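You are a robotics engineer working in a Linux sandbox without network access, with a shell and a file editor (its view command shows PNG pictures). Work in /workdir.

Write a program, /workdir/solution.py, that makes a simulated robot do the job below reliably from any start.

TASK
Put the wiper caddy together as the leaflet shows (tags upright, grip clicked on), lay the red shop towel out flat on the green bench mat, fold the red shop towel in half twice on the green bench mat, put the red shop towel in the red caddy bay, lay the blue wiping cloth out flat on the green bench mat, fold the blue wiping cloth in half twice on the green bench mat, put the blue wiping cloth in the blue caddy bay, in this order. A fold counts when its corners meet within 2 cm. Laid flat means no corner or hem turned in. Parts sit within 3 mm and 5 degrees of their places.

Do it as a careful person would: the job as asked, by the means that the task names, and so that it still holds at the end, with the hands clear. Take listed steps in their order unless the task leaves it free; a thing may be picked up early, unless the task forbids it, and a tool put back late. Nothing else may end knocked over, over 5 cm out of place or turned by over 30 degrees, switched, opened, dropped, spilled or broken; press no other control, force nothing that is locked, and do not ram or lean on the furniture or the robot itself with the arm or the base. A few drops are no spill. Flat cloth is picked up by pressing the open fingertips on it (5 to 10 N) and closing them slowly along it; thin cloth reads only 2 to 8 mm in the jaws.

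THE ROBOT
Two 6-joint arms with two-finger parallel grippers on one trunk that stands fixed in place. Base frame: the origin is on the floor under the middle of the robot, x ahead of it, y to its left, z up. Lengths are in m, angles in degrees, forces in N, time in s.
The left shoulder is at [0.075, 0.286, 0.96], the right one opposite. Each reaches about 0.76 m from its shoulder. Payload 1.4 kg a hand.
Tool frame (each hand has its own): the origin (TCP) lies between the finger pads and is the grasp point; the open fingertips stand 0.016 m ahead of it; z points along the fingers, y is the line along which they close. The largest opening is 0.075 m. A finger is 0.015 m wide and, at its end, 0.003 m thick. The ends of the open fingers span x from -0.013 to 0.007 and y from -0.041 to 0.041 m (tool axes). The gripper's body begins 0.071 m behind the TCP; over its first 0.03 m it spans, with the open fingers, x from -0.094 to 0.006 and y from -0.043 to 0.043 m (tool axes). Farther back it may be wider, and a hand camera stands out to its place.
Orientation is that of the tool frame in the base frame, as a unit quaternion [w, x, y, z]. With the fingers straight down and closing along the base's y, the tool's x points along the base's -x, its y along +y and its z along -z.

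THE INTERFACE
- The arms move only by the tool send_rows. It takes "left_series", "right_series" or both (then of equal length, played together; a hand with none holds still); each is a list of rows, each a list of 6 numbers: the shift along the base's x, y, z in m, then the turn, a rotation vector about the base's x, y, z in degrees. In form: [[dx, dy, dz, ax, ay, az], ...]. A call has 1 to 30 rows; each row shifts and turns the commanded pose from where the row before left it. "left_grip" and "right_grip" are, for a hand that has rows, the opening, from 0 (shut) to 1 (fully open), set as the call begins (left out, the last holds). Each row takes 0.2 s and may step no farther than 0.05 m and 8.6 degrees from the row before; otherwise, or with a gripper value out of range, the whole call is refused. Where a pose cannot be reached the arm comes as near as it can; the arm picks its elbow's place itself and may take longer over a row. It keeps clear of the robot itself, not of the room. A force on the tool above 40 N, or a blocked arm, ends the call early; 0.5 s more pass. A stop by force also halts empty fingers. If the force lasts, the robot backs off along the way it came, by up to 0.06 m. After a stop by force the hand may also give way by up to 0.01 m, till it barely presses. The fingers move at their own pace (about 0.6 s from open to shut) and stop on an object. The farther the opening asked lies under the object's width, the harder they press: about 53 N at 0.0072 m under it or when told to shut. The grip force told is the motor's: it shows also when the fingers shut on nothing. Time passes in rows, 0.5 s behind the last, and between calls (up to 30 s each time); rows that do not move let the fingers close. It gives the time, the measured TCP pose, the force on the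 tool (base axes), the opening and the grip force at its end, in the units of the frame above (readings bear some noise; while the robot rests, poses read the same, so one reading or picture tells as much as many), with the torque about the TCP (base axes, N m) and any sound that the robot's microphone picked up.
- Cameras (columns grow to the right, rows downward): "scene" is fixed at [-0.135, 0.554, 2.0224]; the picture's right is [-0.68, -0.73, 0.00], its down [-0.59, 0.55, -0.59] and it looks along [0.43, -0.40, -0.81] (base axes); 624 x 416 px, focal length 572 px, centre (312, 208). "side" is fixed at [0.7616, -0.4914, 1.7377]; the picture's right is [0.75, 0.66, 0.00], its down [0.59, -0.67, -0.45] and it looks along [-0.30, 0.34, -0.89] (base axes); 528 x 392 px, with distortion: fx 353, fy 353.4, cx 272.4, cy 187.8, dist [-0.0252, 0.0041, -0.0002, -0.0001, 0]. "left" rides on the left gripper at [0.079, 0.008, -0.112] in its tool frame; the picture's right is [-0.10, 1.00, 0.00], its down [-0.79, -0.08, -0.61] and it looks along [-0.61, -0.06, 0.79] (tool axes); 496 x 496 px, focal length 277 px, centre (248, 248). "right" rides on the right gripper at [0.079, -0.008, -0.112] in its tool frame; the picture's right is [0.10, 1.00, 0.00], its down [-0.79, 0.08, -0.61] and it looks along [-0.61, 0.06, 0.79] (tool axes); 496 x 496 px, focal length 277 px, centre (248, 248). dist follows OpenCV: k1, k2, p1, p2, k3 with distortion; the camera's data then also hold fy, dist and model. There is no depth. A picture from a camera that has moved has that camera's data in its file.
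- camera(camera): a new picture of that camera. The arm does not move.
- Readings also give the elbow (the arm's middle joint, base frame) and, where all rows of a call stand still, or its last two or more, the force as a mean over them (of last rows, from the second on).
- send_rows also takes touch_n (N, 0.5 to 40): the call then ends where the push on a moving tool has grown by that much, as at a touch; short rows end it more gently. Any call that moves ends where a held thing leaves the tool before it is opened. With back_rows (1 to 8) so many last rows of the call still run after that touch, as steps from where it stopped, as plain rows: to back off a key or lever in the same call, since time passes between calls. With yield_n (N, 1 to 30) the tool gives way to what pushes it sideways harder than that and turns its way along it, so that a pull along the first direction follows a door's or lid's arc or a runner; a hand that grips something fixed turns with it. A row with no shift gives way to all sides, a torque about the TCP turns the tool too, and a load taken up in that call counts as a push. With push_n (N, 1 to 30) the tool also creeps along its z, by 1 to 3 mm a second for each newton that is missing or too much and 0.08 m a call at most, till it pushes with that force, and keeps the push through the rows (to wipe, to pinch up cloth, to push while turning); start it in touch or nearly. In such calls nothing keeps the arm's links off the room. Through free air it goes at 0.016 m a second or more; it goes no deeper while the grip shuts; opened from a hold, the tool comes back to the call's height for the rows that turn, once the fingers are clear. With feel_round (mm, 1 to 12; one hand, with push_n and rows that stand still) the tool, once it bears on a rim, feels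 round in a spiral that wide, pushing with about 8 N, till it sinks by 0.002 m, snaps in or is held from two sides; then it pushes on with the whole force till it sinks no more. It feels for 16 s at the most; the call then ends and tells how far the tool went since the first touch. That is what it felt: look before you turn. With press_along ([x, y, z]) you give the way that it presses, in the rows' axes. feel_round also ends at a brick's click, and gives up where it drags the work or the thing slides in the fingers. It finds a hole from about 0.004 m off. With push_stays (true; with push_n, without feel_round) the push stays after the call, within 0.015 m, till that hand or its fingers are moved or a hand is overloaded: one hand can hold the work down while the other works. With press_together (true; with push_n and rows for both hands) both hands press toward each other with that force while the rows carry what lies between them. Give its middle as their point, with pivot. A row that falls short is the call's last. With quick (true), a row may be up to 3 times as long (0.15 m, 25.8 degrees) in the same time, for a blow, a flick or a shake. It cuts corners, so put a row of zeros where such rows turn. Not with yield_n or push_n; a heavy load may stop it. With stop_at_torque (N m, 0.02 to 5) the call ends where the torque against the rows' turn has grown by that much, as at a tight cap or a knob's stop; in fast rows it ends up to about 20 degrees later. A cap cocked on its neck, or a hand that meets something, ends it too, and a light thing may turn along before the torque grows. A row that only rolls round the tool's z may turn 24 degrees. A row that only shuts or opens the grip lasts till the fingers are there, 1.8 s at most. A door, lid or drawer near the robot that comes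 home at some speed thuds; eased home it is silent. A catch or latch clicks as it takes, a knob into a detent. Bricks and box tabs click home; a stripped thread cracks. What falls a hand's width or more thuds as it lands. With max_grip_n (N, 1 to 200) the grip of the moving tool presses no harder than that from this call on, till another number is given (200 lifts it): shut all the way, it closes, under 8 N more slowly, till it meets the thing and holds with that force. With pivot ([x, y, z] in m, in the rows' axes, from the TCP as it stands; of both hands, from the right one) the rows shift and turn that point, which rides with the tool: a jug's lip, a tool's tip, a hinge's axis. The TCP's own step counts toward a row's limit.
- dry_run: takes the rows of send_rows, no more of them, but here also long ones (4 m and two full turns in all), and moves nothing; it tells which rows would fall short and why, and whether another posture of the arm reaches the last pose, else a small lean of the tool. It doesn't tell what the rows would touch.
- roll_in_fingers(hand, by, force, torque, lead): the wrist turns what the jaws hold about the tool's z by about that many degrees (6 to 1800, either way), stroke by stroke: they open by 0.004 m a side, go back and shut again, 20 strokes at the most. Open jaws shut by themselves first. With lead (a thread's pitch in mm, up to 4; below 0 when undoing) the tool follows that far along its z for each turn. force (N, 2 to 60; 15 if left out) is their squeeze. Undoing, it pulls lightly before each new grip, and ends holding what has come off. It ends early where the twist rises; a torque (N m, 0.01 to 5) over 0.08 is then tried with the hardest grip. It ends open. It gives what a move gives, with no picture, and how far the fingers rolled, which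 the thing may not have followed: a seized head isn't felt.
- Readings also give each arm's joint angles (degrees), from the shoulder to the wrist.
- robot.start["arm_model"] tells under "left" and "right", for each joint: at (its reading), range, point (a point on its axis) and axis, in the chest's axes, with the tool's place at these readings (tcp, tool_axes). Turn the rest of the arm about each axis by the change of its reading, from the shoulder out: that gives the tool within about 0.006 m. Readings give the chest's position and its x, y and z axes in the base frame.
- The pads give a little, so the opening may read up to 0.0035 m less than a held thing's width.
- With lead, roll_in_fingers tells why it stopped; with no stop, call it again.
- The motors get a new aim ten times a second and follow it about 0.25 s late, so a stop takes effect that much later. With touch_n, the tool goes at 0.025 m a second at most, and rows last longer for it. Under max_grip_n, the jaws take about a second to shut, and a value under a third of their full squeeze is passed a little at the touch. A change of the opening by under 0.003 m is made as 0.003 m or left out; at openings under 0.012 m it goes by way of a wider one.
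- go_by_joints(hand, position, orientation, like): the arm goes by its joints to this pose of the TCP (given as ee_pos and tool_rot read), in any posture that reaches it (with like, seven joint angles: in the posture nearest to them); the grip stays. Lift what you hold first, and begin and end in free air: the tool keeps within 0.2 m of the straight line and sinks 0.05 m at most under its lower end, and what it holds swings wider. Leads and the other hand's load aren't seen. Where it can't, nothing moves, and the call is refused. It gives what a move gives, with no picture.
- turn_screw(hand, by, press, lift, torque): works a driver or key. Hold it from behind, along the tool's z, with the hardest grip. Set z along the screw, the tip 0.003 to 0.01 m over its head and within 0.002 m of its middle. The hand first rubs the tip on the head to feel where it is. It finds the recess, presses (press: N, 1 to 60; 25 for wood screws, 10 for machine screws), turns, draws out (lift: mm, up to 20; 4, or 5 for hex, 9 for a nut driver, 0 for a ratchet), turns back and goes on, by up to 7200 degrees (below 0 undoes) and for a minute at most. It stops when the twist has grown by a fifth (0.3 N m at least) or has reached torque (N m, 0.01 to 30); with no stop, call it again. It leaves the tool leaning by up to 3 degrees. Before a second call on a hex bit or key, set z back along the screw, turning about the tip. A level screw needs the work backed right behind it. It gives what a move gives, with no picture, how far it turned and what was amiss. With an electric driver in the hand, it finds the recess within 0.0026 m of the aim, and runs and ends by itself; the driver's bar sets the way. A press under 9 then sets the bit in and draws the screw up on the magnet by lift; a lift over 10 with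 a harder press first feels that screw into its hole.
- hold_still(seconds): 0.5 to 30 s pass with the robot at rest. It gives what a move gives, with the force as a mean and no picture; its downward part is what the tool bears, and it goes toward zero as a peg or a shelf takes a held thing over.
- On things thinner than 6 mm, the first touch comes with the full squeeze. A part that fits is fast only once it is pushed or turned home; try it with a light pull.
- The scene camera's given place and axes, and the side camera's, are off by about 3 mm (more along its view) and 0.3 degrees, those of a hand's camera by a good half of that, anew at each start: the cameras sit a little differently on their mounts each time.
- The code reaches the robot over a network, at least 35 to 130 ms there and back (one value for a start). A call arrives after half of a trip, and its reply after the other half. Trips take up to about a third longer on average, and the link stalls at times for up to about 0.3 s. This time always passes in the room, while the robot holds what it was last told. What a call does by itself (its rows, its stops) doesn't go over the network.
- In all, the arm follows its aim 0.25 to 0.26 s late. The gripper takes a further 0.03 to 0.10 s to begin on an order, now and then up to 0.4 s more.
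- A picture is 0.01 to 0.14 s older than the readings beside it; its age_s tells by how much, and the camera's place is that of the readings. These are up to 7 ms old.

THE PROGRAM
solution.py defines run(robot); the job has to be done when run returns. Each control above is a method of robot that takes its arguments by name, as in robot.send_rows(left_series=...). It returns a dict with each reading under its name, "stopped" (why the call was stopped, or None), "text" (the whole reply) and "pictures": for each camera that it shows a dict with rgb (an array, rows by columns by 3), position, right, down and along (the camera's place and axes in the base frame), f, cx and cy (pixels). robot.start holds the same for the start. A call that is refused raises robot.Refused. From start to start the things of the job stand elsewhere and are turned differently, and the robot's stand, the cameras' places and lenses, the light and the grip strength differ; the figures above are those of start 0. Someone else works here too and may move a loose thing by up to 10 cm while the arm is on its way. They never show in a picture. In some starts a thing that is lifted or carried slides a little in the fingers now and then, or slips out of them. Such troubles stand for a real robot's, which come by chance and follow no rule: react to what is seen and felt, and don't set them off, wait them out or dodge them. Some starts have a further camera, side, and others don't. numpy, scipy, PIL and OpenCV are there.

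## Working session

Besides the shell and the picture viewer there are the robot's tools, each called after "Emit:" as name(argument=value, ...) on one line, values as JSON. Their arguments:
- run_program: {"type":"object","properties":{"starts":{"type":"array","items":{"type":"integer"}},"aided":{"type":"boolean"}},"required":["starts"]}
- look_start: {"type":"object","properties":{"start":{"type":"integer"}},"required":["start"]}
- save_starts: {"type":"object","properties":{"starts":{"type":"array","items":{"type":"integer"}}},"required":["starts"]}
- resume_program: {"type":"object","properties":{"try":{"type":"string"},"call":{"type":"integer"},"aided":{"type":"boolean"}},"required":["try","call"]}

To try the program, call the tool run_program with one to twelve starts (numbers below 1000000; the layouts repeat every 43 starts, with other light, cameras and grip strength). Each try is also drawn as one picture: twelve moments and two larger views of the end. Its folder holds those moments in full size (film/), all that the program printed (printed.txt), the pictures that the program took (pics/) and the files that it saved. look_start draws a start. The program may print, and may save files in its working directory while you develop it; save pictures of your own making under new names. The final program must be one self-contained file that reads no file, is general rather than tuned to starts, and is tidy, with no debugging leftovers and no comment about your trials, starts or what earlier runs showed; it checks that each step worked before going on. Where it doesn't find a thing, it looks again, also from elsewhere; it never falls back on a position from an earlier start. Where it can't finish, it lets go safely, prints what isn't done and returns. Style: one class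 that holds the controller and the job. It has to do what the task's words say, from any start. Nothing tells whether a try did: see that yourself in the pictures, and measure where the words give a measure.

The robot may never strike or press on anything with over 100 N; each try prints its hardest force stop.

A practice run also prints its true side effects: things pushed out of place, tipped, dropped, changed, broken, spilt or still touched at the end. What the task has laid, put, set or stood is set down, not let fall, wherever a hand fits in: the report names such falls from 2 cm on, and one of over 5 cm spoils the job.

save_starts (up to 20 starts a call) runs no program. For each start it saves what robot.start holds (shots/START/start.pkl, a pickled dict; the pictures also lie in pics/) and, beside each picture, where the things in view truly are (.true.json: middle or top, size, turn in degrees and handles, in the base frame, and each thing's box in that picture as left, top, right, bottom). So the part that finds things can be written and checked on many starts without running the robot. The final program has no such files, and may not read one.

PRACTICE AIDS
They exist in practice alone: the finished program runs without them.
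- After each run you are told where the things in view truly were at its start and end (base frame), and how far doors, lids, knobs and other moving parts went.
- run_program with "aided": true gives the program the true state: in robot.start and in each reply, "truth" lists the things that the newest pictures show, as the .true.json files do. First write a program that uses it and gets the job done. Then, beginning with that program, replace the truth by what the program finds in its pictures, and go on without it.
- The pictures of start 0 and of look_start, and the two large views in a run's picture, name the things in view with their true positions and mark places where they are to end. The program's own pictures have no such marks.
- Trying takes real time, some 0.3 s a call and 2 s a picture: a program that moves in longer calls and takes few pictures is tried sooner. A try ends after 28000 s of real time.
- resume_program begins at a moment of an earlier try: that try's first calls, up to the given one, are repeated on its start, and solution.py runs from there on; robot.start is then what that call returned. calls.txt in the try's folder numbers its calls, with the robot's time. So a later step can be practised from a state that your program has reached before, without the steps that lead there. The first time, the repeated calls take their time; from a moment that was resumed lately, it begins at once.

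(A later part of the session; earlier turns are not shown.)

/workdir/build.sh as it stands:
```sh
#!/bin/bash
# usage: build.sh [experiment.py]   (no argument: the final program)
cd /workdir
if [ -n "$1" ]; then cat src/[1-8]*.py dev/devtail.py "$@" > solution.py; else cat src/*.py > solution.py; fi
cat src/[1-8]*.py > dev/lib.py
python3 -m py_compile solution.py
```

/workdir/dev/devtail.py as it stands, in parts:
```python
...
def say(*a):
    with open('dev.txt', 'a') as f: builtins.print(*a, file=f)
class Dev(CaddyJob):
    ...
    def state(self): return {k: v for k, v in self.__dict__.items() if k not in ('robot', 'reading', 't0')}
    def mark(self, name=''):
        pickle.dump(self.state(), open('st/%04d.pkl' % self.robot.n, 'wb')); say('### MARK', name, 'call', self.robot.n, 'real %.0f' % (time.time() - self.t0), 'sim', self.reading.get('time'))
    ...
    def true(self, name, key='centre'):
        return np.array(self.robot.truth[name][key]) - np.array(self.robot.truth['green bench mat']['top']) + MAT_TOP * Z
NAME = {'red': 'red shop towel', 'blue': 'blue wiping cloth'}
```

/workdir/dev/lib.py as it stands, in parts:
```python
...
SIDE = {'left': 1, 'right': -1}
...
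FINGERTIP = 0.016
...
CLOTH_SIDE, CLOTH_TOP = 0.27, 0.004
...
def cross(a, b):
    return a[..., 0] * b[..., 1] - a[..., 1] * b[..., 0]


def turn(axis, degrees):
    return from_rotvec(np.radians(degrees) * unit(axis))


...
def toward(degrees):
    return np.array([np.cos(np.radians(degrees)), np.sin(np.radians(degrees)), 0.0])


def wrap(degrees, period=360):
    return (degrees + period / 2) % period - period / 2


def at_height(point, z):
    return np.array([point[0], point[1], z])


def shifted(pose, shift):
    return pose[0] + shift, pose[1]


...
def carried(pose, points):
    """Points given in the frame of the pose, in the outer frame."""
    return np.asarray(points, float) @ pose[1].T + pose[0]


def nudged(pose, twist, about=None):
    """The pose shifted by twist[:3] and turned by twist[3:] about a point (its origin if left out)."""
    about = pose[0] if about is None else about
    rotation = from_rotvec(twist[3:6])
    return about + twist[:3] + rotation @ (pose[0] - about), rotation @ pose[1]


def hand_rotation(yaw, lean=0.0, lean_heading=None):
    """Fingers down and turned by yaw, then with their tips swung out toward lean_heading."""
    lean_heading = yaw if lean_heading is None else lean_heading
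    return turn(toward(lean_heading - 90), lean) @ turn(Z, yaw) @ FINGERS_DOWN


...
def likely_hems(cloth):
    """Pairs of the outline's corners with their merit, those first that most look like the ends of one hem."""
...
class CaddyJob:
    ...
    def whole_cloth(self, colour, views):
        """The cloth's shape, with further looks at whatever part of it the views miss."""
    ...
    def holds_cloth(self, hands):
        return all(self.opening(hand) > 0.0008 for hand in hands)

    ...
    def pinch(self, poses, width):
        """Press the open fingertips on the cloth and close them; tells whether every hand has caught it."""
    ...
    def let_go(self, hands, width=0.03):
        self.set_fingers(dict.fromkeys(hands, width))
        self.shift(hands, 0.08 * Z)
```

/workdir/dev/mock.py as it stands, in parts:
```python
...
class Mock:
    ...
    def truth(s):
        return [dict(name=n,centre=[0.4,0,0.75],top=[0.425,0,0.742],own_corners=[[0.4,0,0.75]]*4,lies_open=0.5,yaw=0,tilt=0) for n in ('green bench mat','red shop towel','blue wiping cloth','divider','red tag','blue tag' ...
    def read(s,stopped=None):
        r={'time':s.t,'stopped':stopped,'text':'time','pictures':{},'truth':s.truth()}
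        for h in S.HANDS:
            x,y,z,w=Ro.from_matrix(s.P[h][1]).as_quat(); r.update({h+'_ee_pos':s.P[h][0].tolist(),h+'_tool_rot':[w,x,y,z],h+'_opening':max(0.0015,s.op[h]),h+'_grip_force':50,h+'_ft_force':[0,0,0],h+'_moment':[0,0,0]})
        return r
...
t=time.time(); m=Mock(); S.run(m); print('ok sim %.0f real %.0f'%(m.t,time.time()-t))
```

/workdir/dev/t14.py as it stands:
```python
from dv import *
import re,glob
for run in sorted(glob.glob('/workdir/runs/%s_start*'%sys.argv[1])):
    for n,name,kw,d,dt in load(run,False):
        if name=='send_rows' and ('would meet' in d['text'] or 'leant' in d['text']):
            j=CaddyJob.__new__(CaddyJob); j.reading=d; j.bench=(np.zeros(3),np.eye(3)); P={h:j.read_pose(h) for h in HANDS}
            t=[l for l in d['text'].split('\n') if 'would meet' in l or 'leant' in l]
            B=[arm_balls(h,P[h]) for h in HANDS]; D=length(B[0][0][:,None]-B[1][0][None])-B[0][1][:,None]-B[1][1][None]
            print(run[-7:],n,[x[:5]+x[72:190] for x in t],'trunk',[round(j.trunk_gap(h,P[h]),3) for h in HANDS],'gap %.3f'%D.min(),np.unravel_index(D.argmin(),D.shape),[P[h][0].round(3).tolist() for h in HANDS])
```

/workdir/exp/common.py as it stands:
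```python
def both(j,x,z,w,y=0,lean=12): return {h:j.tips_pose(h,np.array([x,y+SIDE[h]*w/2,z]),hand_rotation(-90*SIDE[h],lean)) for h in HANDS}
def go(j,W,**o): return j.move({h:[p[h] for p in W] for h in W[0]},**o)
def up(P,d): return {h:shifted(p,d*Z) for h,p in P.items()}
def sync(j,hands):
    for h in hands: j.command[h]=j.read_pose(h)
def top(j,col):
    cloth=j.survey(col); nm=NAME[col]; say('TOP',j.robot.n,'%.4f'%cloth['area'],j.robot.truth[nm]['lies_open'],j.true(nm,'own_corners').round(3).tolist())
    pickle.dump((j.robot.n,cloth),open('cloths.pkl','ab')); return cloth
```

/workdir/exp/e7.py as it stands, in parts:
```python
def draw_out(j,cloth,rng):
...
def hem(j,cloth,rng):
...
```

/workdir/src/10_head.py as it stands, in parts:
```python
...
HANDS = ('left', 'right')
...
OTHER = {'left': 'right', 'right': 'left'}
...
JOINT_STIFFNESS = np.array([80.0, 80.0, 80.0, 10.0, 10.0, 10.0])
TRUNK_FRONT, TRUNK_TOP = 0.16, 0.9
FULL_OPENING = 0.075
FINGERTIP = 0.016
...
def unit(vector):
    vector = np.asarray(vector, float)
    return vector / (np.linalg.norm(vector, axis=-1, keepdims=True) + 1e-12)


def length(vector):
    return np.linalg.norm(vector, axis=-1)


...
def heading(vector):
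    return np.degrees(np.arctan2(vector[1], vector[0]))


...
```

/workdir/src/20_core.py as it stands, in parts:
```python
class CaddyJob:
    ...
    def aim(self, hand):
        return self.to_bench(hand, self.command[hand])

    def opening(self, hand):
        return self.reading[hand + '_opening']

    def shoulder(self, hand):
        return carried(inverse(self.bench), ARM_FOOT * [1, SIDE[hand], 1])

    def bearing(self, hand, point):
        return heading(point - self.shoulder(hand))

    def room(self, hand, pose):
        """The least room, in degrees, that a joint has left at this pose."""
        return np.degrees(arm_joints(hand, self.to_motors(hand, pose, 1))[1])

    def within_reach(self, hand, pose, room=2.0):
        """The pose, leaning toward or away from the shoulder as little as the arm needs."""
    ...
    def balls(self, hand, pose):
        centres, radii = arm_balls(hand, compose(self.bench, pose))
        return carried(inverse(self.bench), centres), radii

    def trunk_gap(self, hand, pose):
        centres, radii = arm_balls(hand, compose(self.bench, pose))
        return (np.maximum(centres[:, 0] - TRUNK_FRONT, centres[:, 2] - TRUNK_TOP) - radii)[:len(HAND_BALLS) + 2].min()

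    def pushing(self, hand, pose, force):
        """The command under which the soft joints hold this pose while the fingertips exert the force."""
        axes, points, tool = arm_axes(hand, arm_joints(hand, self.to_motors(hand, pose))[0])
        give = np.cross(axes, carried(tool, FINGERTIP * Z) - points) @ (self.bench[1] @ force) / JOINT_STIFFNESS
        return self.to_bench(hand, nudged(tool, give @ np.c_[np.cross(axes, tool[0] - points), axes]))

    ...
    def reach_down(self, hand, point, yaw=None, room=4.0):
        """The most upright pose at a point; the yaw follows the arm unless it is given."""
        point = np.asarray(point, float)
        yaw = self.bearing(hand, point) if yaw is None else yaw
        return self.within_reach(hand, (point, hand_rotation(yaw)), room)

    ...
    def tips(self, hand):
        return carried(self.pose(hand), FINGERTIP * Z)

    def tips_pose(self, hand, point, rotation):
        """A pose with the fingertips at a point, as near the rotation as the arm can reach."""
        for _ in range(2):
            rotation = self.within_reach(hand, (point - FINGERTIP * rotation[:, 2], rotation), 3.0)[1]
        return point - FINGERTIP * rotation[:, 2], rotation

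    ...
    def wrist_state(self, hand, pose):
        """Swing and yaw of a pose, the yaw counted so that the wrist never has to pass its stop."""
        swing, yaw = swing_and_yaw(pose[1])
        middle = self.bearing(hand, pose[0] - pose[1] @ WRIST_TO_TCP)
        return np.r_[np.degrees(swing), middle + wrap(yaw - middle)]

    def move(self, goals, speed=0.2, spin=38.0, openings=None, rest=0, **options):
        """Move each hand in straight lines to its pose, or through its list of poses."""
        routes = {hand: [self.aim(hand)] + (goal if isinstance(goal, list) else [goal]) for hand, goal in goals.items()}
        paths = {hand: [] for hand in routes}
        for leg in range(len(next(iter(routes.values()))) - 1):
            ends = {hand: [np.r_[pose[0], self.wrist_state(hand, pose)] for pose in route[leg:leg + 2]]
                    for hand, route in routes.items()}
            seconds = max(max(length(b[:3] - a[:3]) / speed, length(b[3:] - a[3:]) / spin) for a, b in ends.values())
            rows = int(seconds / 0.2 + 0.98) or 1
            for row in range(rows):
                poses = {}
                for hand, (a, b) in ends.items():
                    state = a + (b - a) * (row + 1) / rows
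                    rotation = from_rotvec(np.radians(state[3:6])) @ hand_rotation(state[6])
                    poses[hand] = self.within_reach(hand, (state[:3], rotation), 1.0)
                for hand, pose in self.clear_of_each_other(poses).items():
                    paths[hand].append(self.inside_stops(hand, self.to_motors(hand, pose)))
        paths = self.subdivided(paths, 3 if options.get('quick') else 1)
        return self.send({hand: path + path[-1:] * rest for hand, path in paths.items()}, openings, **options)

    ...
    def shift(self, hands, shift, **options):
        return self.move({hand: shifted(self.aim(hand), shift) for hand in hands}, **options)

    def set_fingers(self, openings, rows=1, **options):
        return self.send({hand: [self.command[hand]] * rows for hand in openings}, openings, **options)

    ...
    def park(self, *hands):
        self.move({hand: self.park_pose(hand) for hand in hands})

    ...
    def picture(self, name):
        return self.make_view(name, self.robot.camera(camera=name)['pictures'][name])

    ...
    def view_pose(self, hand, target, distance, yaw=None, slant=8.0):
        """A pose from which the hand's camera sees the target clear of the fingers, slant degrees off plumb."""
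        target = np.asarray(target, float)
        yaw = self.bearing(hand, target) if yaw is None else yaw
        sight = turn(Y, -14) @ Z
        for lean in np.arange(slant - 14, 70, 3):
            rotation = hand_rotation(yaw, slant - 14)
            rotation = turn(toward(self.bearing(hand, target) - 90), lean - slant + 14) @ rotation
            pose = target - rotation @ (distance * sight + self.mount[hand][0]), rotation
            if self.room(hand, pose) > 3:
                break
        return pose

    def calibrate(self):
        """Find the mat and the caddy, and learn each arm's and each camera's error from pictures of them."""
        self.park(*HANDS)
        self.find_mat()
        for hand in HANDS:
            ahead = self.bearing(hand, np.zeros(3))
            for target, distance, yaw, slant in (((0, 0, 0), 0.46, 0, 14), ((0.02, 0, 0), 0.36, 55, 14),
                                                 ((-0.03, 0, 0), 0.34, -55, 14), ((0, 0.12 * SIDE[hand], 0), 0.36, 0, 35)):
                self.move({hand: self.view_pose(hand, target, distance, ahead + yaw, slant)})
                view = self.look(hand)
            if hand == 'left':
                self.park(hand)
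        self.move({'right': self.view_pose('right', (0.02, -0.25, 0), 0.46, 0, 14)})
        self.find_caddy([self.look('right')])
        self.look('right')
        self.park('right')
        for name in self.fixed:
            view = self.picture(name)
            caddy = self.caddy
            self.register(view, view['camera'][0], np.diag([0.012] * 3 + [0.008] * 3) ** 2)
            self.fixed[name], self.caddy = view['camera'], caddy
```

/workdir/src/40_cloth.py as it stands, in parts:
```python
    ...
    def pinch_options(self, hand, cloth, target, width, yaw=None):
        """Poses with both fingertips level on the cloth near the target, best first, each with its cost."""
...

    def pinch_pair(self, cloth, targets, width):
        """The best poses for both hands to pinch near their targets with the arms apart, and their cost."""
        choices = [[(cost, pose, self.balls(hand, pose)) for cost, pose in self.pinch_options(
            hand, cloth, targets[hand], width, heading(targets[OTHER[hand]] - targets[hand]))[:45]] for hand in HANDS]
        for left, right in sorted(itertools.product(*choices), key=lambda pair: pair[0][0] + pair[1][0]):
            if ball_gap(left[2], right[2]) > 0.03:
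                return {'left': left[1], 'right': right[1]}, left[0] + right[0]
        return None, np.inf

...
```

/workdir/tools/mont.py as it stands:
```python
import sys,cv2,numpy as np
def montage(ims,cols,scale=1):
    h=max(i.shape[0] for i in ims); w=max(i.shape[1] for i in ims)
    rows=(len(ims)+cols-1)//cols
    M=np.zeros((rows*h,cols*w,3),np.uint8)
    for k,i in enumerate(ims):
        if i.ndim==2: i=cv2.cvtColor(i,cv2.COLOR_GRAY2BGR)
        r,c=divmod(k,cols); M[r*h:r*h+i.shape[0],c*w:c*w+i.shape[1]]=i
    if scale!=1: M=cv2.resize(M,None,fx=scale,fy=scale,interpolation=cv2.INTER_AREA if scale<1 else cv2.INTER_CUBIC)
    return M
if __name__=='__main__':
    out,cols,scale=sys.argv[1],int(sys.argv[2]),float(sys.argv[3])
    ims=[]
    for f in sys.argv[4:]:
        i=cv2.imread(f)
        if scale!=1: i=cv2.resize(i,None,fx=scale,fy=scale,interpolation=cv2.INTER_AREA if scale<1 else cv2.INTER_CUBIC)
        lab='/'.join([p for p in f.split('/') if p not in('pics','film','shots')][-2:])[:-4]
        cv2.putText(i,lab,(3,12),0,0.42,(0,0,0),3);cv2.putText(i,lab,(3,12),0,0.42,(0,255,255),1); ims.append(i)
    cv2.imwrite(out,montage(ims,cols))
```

View /workdir/v/a.png

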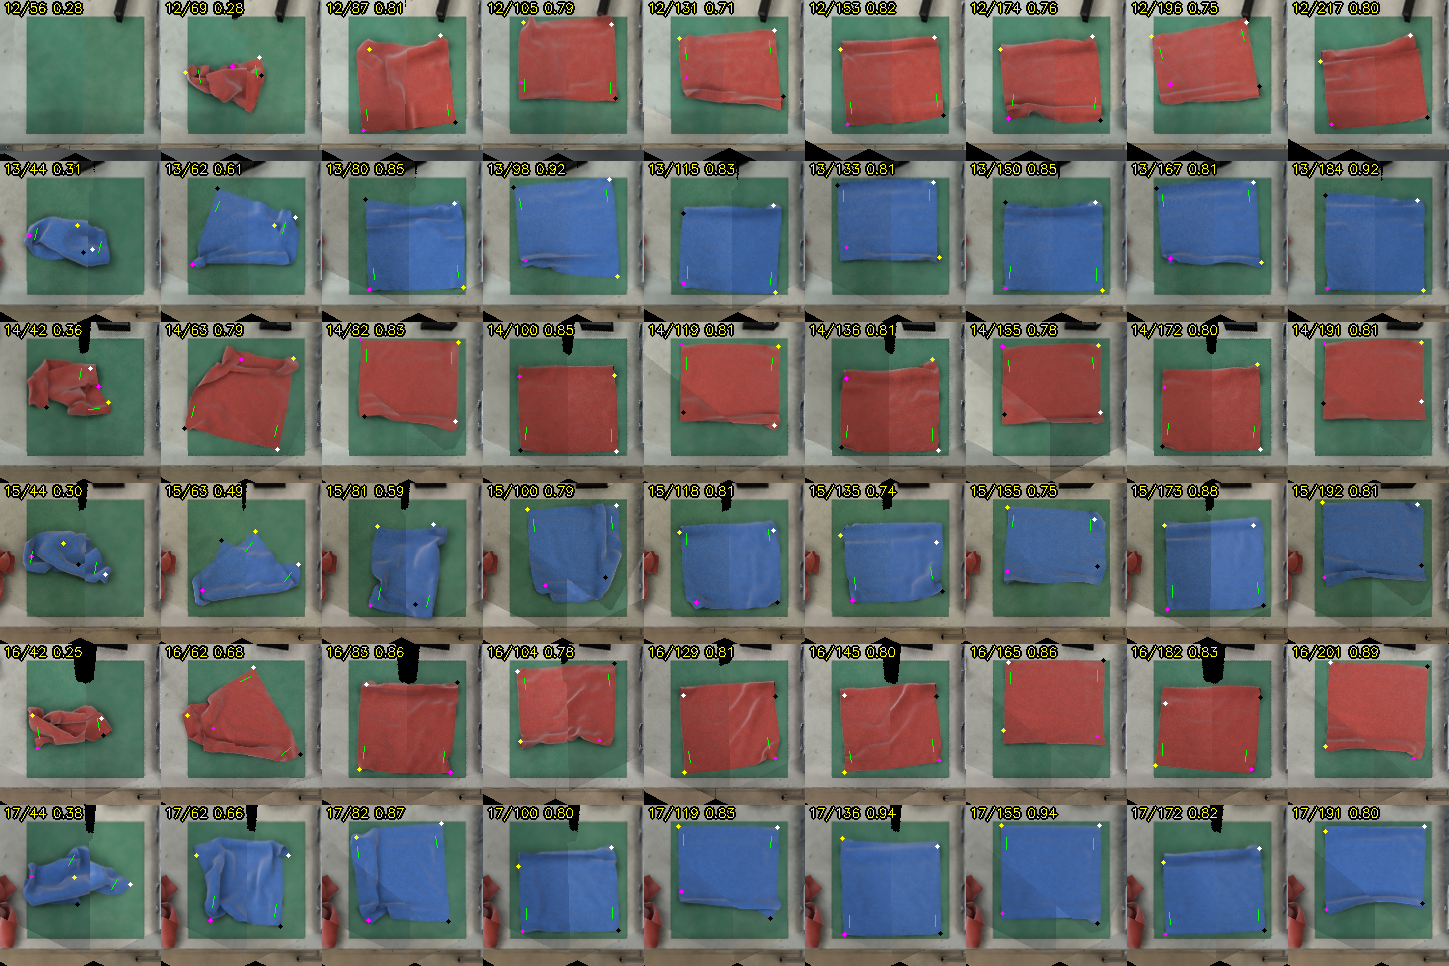

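```bash
cd /workdir && python3 dev/t14.py 015 | sed 's/np.float64//g;s/np.int64//g' | cut -c1-260; grep -v look runs/015_start12/dev.txt | sed -n 14,24p | cut -c1-250; grep -B9 LOST runs/015_start19/dev.txt runs/015_start22/dev.txt -h | cut -c1-230; grep -h -B1 "posture\|at its end" runs/015_start*/dev.txt | cut -c1-300
```

```text
start12 30 ["left the arm would meet the robot's body; short by 0.039 m and 7.0 degrees)"] trunk [(0.048), (0.08)] gap 0.475 ((10), (17)) [[0.182, 0.274, 0.965], [0.256, -0.427, 0.987]]
start12 33 ["left the arm would meet the robot's body; short by 0.017 m and 7.0 degrees)"] trunk [(0.046), (0.08)] gap 0.475 ((10), (17)) [[0.183, 0.273, 0.962], [0.256, -0.427, 0.987]]
start12 38 ["left the arm would meet the robot's body; short by 0.006 m and 1.0 degrees)"] trunk [(0.047), (0.08)] gap 0.480 ((11), (17)) [[0.185, 0.277, 0.964], [0.256, -0.427, 0.987]]
start12 41 ["left the arm would meet the robot's body; short by 0.011 m and 6.0 degrees)"] trunk [(0.045), (0.08)] gap 0.480 ((11), (17)) [[0.186, 0.277, 0.962], [0.256, -0.427, 0.987]]
start12 46 ["left the arm would meet the robot's body; short by 0.007 m and 1.0 degrees)"] trunk [(0.046), (0.08)] gap 0.475 ((10), (17)) [[0.182, 0.273, 0.963], [0.256, -0.426, 0.987]]
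start12 49 ["left the arm would meet the robot's body; short by 0.012 m and 6.0 degrees)"] trunk [(0.044), (0.08)] gap 0.475 ((10), (17)) [[0.183, 0.273, 0.962], [0.256, -0.426, 0.987]]
### MARK cal call 27 real 48 sim 36.3
VAR red 4.5
28 whole_cloth 6r 2s t=38 | l [-101.3, 323.2, 276.0] e[-2.5, -1.4, -0.5] F[-1.8, 0.5, -0.9] op 0.0/44 | r [-120.2, -386.1, 250.6] e[-0.2, 0.2, 0.5] F[0.7, -0.4, 0.4] op 74.9/0  
30 whole_cloth 30r 2s t=40 | l [-196.2, 325.6, 223.0] e[220.8, -46.3, 144.5] F[0.2, 0.2, 0.8] op 0.0/44 | r [-120.2, -386.1, 250.5] e[-0.2, 0.2, 0.4] F[-0.2, 1.0, -0.2] op 74.9/0  STOP None
    >> ["left hand out of reach, approached as far as the arm can: row 4 (row 4: the arm would meet the robot's body; short by 0.039 m and 7.0 degrees)"]
32 park 1r 2s t=42 | r [-120.3, -386.1, 250.5] e[-0.3, 0.2, 0.4] F[0.3, -0.7, 1.1] op 74.9/0  
33 pinch 11r 1s t=44 | l [-195.3, 325.4, 221.9] e[-82.8, -5.4, 192.9] F[-0.1, 0.2, 0.3] op 50.0/0 {'max_grip_n': 200} STOP None
    >> ["left hand out of reach, approached as far as the arm can: row 1 (row 1: the arm would meet the robot's body; short by 0.017 m and 7.0 degrees)"]
PINCH1 False 0.05
35 draw_out 3r 1s t=45 | l [-196.6, 326.0, 319.5] e[-1.5, 0.7, -2.4] F[-0.1, -0.5, -1.8] op 50.0/0  
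36 whole_cloth 3r 2s t=46 | l [-101.3, 324.4, 276.3] e[-2.2, 0.4, -0.2] F[0.4, -0.5, -0.9] op 50.0/0 | r [-120.4, -386.1, 250.4] e[-0.4, 0.2, 0.3] F[0.3, 0.3, 0.0] op 74.9/0  
72 go 1r 4s t=115 | l [47.4, 125.0, 336.4] e[1.6, -0.4, 1.2] F[-2.3, 0.4, -2.6] op 3.5/15 | r [45.0, -128.6, 331.6] e[-0.3, 0.2, -2.9] F[1.8, 2.0, 2.1] op 0.0/39  
WIDTH 0.2483453148731248 0.24762475597337527
73 go 1r 5s t=116 | l [46.3, 137.1, 332.1] e[0.5, -1.0, -3.3] F[4.4, 0.1, 2.0] op 3.5/15 | r [44.6, -141.3, 337.2] e[-1.1, -0.3, 2.4] F[-0.4, -0.6, -0.1] op 0.0/40  
WIDTH 0.2733453148731248 0.27286452774637837
74 go 1r 5s t=117 | l [45.7, 149.3, 332.5] e[-0.0, -1.1, -3.0] F[0.9, -0.4, 0.9] op 3.5/16 | r [46.4, -153.6, 331.3] e[0.8, -0.2, -3.4] F[0.8, 0.6, 0.1] op 0.0/39  
WIDTH 0.2983453148731248 0.2976094096402296
75 go 1r 4s t=118 | l [45.6, 162.2, 332.1] e[-0.1, -0.6, -3.4] F[2.2, -1.4, 1.5] op 3.5/16 | r [46.1, -165.1, 332.9] e[0.5, 0.6, -1.9] F[1.2, -0.6, 0.2] op 0.0/39  
WIDTH 0.32334531487312484 0.3222379773341526
[[0.029000000000000026, 0.131, 0.11099999999999999], [0.056999999999999995, 0.134, 0.012000000000000009], [0.03300000000000003, 0.188, 0.11199999999999999], [0.07, 0.185, 0.30299999999999994]]
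LOST
--
163 go 9r 11s t=262 | l [11.6, 128.9, 292.5] e[-33.4, 3.5, -42.1] F[-1.7, 1.0, -1.4] op 2.3/17 | r [10.6, -112.2, 304.4] e[-34.9, 11.7, -30.4] F[-2.1, 0.0, -1.6] op 0.0/8  STOP stopped in row 8 (right hand): the held thing left th
    >> ['stopped in row 8 (right hand): the held thing left the tool; the commanded pose is now the measured one']
164 go 3r 4s t=263 | l [46.6, 136.4, 332.0] e[0.3, -0.4, -3.1] F[-3.0, 1.4, -2.6] op 2.3/18 | r [44.9, -135.5, 335.8] e[-0.9, 0.3, 0.9] F[-1.5, 0.6, -0.4] op 0.0/8  
WIDTH 0.26372550977636383 0.26312706352176785
165 go 1r 3s t=264 | l [45.8, 147.9, 331.1] e[-0.5, -1.3, -3.8] F[2.9, -2.2, 1.9] op 2.3/17 | r [46.8, -147.5, 334.0] e[1.0, 0.8, -1.0] F[1.1, -0.2, 0.8] op 0.0/7  
WIDTH 0.28872550977636385 0.28673178132061816
166 go 1r 3s t=265 | l [46.5, 161.3, 331.5] e[0.2, -0.3, -3.6] F[1.7, -1.3, 1.3] op 2.3/18 | r [45.8, -159.5, 333.4] e[0.1, 1.0, -1.6] F[0.9, 0.8, 1.1] op 0.0/7  
WIDTH 0.3137255097763639 0.3124077783224024
[[0.016000000000000014, 0.068, 0.003000000000000001], [0.020000000000000018, 0.16899999999999998, 0.08099999999999996], [0.057999999999999996, 0.167, 0.28200000000000003], [0.02300000000000002, 0.198, 0.10099999999999998]]
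LOST
85 pinch 16r 4s t=134 | l [143.5, 56.2, 180.2] e[23.5, -18.7, 147.4] F[-1.3, 1.2, 0.8] op 46.3/0 | r [71.4, -132.2, 134.1] e[-1.5, -1.0, 102.2] F[-2.5, -1.5, -0.5] op 45.5/0 {'max_grip_n': 200} STOP None
    >> ["left hand out of reach, approached as far as the arm can: row 13 (row 13: the arm can't take that pose from this posture; short by 0.021 m and 3.0 degrees)"]
--
144 survey 13r 3s t=233 | l [-105.0, 101.9, 316.8] e[24.6, -27.4, -14.2] F[2.2, -1.3, 1.5] op 0.0/41 | r [-122.5, -126.6, 295.3] e[6.9, 3.6, -35.1] F[-1.2, -1.7, -1.3] op 0.0/45  STOP None
    >> ['left hand out of reach, approached as far as the arm can: row 11 (row 11: joint 4 at its end (1 is at the shoulder); short by 0.007 m and 2.0 degrees)']
```

```bash
cd /workdir && python3 - <<'E'
s=open('src/40_cloth.py').read()
s=s.replace('''    def pinch_pair(self, cloth, targets, width):''','''    def pinch_pair(self, cloth, targets, width, yaws):''')
s=s.replace('''        choices = [[(cost, pose, self.balls(hand, pose)) for cost, pose in self.pinch_options(
            hand, cloth, targets[hand], width, heading(targets[OTHER[hand]] - targets[hand]))[:45]] for hand in HANDS]''','''        choices = [[(cost, pose, self.balls(hand, pose)) for cost, pose in
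                    self.pinch_options(hand, cloth, targets[hand], width, yaws[hand])[:45]] for hand in HANDS]''')
open('src/40_cloth.py','w').write(s)
s=open('src/20_core.py').read()
s=s.replace('''                    poses[hand] = self.within_reach(hand, (state[:3], rotation), 1.0)
''','''                    out = (state[:3] - self.shoulder(hand)) * [1, 1, 0]
                    position = state[:3] + max(0, NEAREST_REACH - length(out)) * unit(out)
                    poses[hand] = self.within_reach(hand, (position, rotation), 1.0)
''')
open('src/20_core.py','w').write(s)
s=open('src/10_head.py').read()
s=s.replace("TRUNK_FRONT, TRUNK_TOP = 0.16, 0.9\n","TRUNK_FRONT, TRUNK_TOP, NEAREST_REACH = 0.16, 0.9, 0.17\n")
open('src/10_head.py','w').write(s)
E
python3 tools/mont.py v/a.png 3 0.7 runs/015_start12/im/0029_left.png runs/015_start12/im/0031_left.png runs/015_start12/im/0025_scene.png
```

```text
(no output)
```

View /workdir/v/a.png

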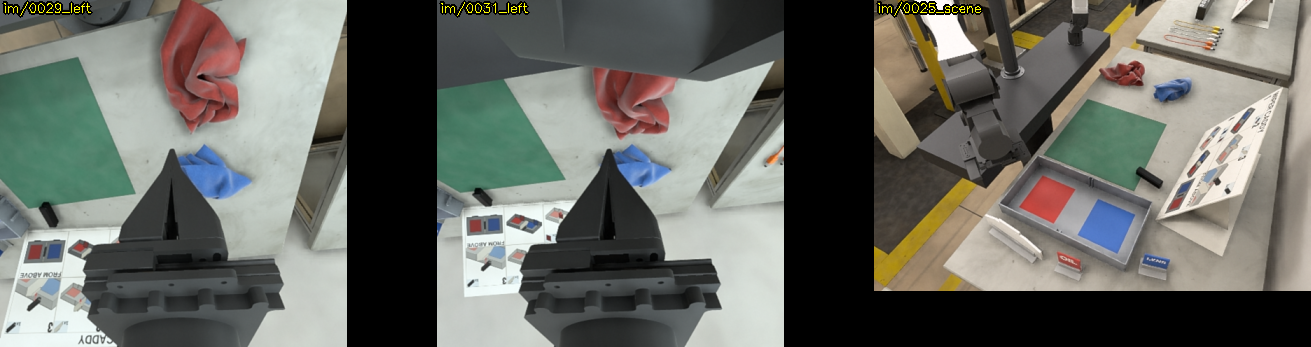

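```bash
cd /workdir && python3 - <<'E'
s=open('src/20_core.py').read()
a=s.index("        for lean in np.arange(slant - 14, 70, 3):"); b=s.index("    def calibrate")
s=s[:a]+'''        for lean in sorted(range(-45, 70, 3), key=abs):
            rotation = turn(toward(self.bearing(hand, target) - 90), lean) @ hand_rotation(yaw, slant - 14)
            pose = target - rotation @ (distance * sight + self.mount[hand][0]), rotation
            if self.room(hand, pose) > 3 and length((pose[0] - self.shoulder(hand))[:2]) > NEAREST_REACH + 0.02:
                return pose
        return self.reach_down(hand, target + (distance - 0.1) * Z)

'''+s[b:]
open('src/20_core.py','w').write(s)
s=open('exp/e7.py').read()
open('exp/e9.py','w').write(s[:s.index('def hem')]+'''def hem(j,cloth,rng,V):
    best=None; W=0.036; H={'X':0.013,'P':0.010,'D':0.022,'C':0.008}[V]; tilt=rng.choice([0,2.5]); sweep=rng.choice([0,1]) if V in 'X' else 1
    fresh=lambda c: 0.45 if any(length(c['point']-p)<0.07 for p in j.held) else 1
    hems=sorted([(m*fresh(a)*fresh(b),a,b) for m,a,b in likely_hems(cloth)],key=lambda t:-t[0])
    for score,a,b in hems[:5]:
        if best and score<best[0]: break
        for l,r in ((a,b),(b,a)):
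            if abs(wrap(heading(l['point']-r['point'])-90))>100: continue
            u=unit(r['point']-l['point']); n=np.array([-u[1],u[0]]); n*=np.sign(n@(cloth['middle']-l['point']))
            T={}; Yw={}
            for h,c,e in (('left',l,u),('right',r,-u)):
                T[h]=c['point']+{'X':0.015*c['inward']+(W/2+H-0.01)*e,'P':0.018*c['inward']+(W/2+H-0.013)*n,'D':(W/2+H)*c['inward'],'C':0.036*c['inward']}[V]
                y={'X':heading(n),'P':heading(e),'D':heading(e-n),'C':heading(e+n)}[V]; bb=j.bearing(h,at_height(T[h],0))
                Yw[h]=y if V=='P' else bb+wrap(y-bb,180)
            P,cost=j.pinch_pair(cloth,T,W,Yw)
            if P and (best is None or score/(1+0.1*cost)>best[0]): best=(score/(1+0.1*cost),P,l,r,cost,np.sign(cross(n,u)))
    if best is None: say('NO PAIR'); return draw_out(j,cloth,rng)
    _,P,l,r,cost,way=best
    say('PAIR',best[0],cost,way,[(c['point'],int(c['angle']),c['runs']) for c in (l,r)],[j.wrist_state(h,P[h]).round() for h in HANDS])
    pickle.dump((j.robot.n,P),open('plans.pkl','ab')); before=j.robot.truth[j.nm]['lies_open']
    ok=j.pinch(P,W); say('PINCH2',ok,[j.opening(h) for h in HANDS])
    if not ok:
        j.shift(HANDS,-0.022*Z,speed=0.06); j.let_go(HANDS,W); return False
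    line=j.tips('left')-j.tips('right'); w=min(length(line),0.3); rot=wrap(90-heading(line))
    yaws={h:np.clip(j.wrist_state(h,P[h])[3]+rot,-28*SIDE[h]-85,-28*SIDE[h]+85) for h in HANDS}
    def one(h,x,z,w):
        p=np.array([x*way,SIDE[h]*w/2+max(0,length(line)-0.25)/2,z])
        for lean in range(10 if abs(yaws[h])>60 and yaws[h]*SIDE[h]<0 else 0,-31,-5):
            pose=j.tips_pose(h,p,hand_rotation(yaws[h],lean))
            if j.trunk_gap(h,pose)>0.035: break
        return pose
    def both(x,z,w): return {h:one(h,x,z,w) for h in HANDS}
    go(j,[{h:shifted(j.aim(h),0.08*Z) for h in HANDS},both(-0.05,0.32,w)])
    for k in range(5):
        w+=0.025; go(j,[both(-0.05,0.32,w)],speed=0.1); got=length(j.tips('left')-j.tips('right')); say('WIDTH',w,got)
        if w-got>0.015 or w>0.3: break
    w=got+j.tense
    say(j.true(j.nm,'own_corners').round(3).tolist())
    if not j.holds_cloth(HANDS): say('LOST')
    out={}
    for h in HANDS:
        d=toward(yaws[h]+90); out[h]=d*np.sign(d@[way,SIDE[h],0])*(V!='C')
    flap=0.012+np.mean([abs(o[0]) for o in out.values()])*W+0.015*(V=='C')
    drop=CLOTH_SIDE-flap; end=CLOTH_SIDE/2-flap; back={'X':0,'P':0.03,'D':0.025,'C':0.015}[V]
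    go(j,[both(-0.15,0.29,w),both(-0.15,drop+0.02,w),both(-0.10,drop-0.02,w),both(end+back-0.03,0.04+back,w),both(end+back,0.02+back,w)],speed=0.18)
    for h in HANDS: j.picture(h)
    E=both(end,0.005,w if V=='P' else got-0.012*sweep)
    def pressed(d): return {h:j.pushing(h,nudged(p,np.r_[d*out[h],np.radians(tilt)*np.cross(Z,out[h])],carried(p,FINGERTIP*Z)),-j.f2*Z) for h,p in E.items()}
    go(j,[up(E,0.002),pressed(0)],speed=0.04)
    go(j,[pressed(W/2+0.014)],speed=0.07,openings=dict.fromkeys(HANDS,W+0.004),max_grip_n=200)
    for h in HANDS: j.picture(h)
    j.held=[j.tips(h)[:2]+0.03*out[h][:2] for h in HANDS]
    go(j,[{h:(at_height(j.pose(h)[0],z),E[h][1]) for h in HANDS} for z in (0.035,0.11)])
    say('LAID',j.robot.n,V,sweep,tilt,way,before,j.robot.truth[j.nm]['lies_open'])
    return True
def square(cloth):
    b=cv2.boxPoints(cv2.minAreaRect(cloth['outline'].astype(np.float32))).astype(float); m=(b+np.roll(b,1,0))/2
    return m[m[:,1].argmax()],m[m[:,1].argmin()]
def fold1(j,cloth):
    l,r=square(cloth); u=unit(r-l); W=0.04
    P,cost=j.pinch_pair(cloth,{'left':l+0.016*u,'right':r-0.016*u},W,{'left':heading(u),'right':heading(-u)})
    pickle.dump((j.robot.n,P),open('plans.pkl','ab'))
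    ok=j.pinch(P,W); say('PINCHA',ok,[j.opening(h) for h in HANDS]); w=length(j.tips('left')-j.tips('right'))+0.012
    def B(x,z,roll=0): return {h:nudged(p,np.r_[0,0,0,0,-np.radians(roll),0],carried(p,FINGERTIP*Z)) for h,p in both(j,x,z,w).items()}
    go(j,[{h:shifted(j.aim(h),0.06*Z) for h in HANDS},B(0.0,0.17),B(0.11,0.15)],speed=0.12); say(j.true(j.nm,'own_corners').round(3).tolist())
    go(j,[B(0.07,0.105),B(-0.02,0.03,35),B(-0.05,0.012,40)],speed=0.12)
    j.set_fingers(dict.fromkeys(HANDS,0.014))
    go(j,[B(-0.08,0.025,40),B(-0.08,0.1,20)],speed=0.1)
def fold2(j,cloth,rng):
    l,r=square(cloth); u=unit(r-l); W=rng.choice([0.05,0.07]); j.force=rng.choice([8,16]); h='right'; j.park('left'); say('FOLD2',W,j.force)
    P={h:j.pinch_options(h,cloth,(l+r)/2+[0.005,0],W,heading(u)+90)[0][1]}
    pickle.dump((j.robot.n-1,P),open('plans.pkl','ab'))
    ok=j.pinch(P,W); say('PINCHB',ok,j.opening(h)); j.picture(h); p=j.tips(h)
    def B(y,z,roll=0): return {h:j.tips_pose(h,np.array([p[0],p[1]+y,z]),turn(X,roll)@hand_rotation(0))}
    go(j,[B(0,0.17),B(0.09,0.15)],speed=0.1); say(j.true(j.nm,'own_corners').round(3).tolist())
    for n in j.fixed: j.picture(n)
    go(j,[B(0.05,0.10),B(-0.04,0.03,35),B(-0.07,0.016,40)],speed=0.1)
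    j.set_fingers({h:0.02}); go(j,[B(-0.11,0.03,40),B(-0.11,0.12,20)],speed=0.1)
def run(robot):
    j=Dev(robot); j.calibrate(); j.set_fingers({'left':0.0}); j.mark('cal')
    s=int(os.getcwd().split('start')[-1]); col=('red','blue')[s%2]; j.nm=NAME[col]; rng=np.random.default_rng(s)
    j.force=7; j.squeeze=200; j.tense=0.012; j.f2=4.5; j.held=[]; V='XXDCXP'[s//2%6]; say('VAR',col,V)
    for k in range(3):
        if draw_out(j,j.whole_cloth(col,[]),rng): break
    for rep in range(9):
        cloth=top(j,col); j.mark('seen'); op=j.robot.truth[j.nm]['lies_open']
        if rep==8 or rep>=5 and op>=0.95-0.02*(rep-5): break
        hem(j,cloth,rng,V)
    if op>0.85 or 'mock' in os.getcwd():
        fold1(j,cloth); cloth=top(j,col); j.mark('fold1'); fold2(j,cloth,rng); top(j,col); j.mark('fold2')
''')
E
./build.sh exp/common.py exp/e9.py && for s in 1 4 6; do python3 dev/mock.py $s; grep PAIR /tmp/mock/x_start$s/dev.txt | sed 's/\[(array.*)\] \[/[/' | tail -2; done
```

```text
ok sim 300 real 31
PAIR 1.4131250158299298 0.7066115702479412 -1.0 [array([ 0., -0.,  0., -1.]), array([ 0., 10., -0., -1.])]
PAIR 1.412493585941481 0.7066115702479447 -1.0 [array([ 0., -0.,  0., -0.]), array([ 0., 10., -0., -0.])]
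ok sim 314 real 25
PAIR 1.5089331618607136 1.3947151867362966e-14 -1.0 [array([ 0., -0.,  0., 45.]), array([  0.,  -0.,   0., -45.])]
PAIR 1.5111267126305348 1.3285444670702122e-14 -1.0 [array([ 0., -0.,  0., 45.]), array([  0.,  -0.,   0., -45.])]
ok sim 300 real 18
PAIR 1.353614696092778 0.3786327160992898 1.0 [array([ 7., -7.,  0., 44.]), array([  0.,  -0.,   0., -46.])]
PAIR 1.3705103517282027 1.0330578512396817 -1.0 [array([ -7.,  -7.,   0., -45.]), array([ 14., -14.,   0.,  45.])]
```

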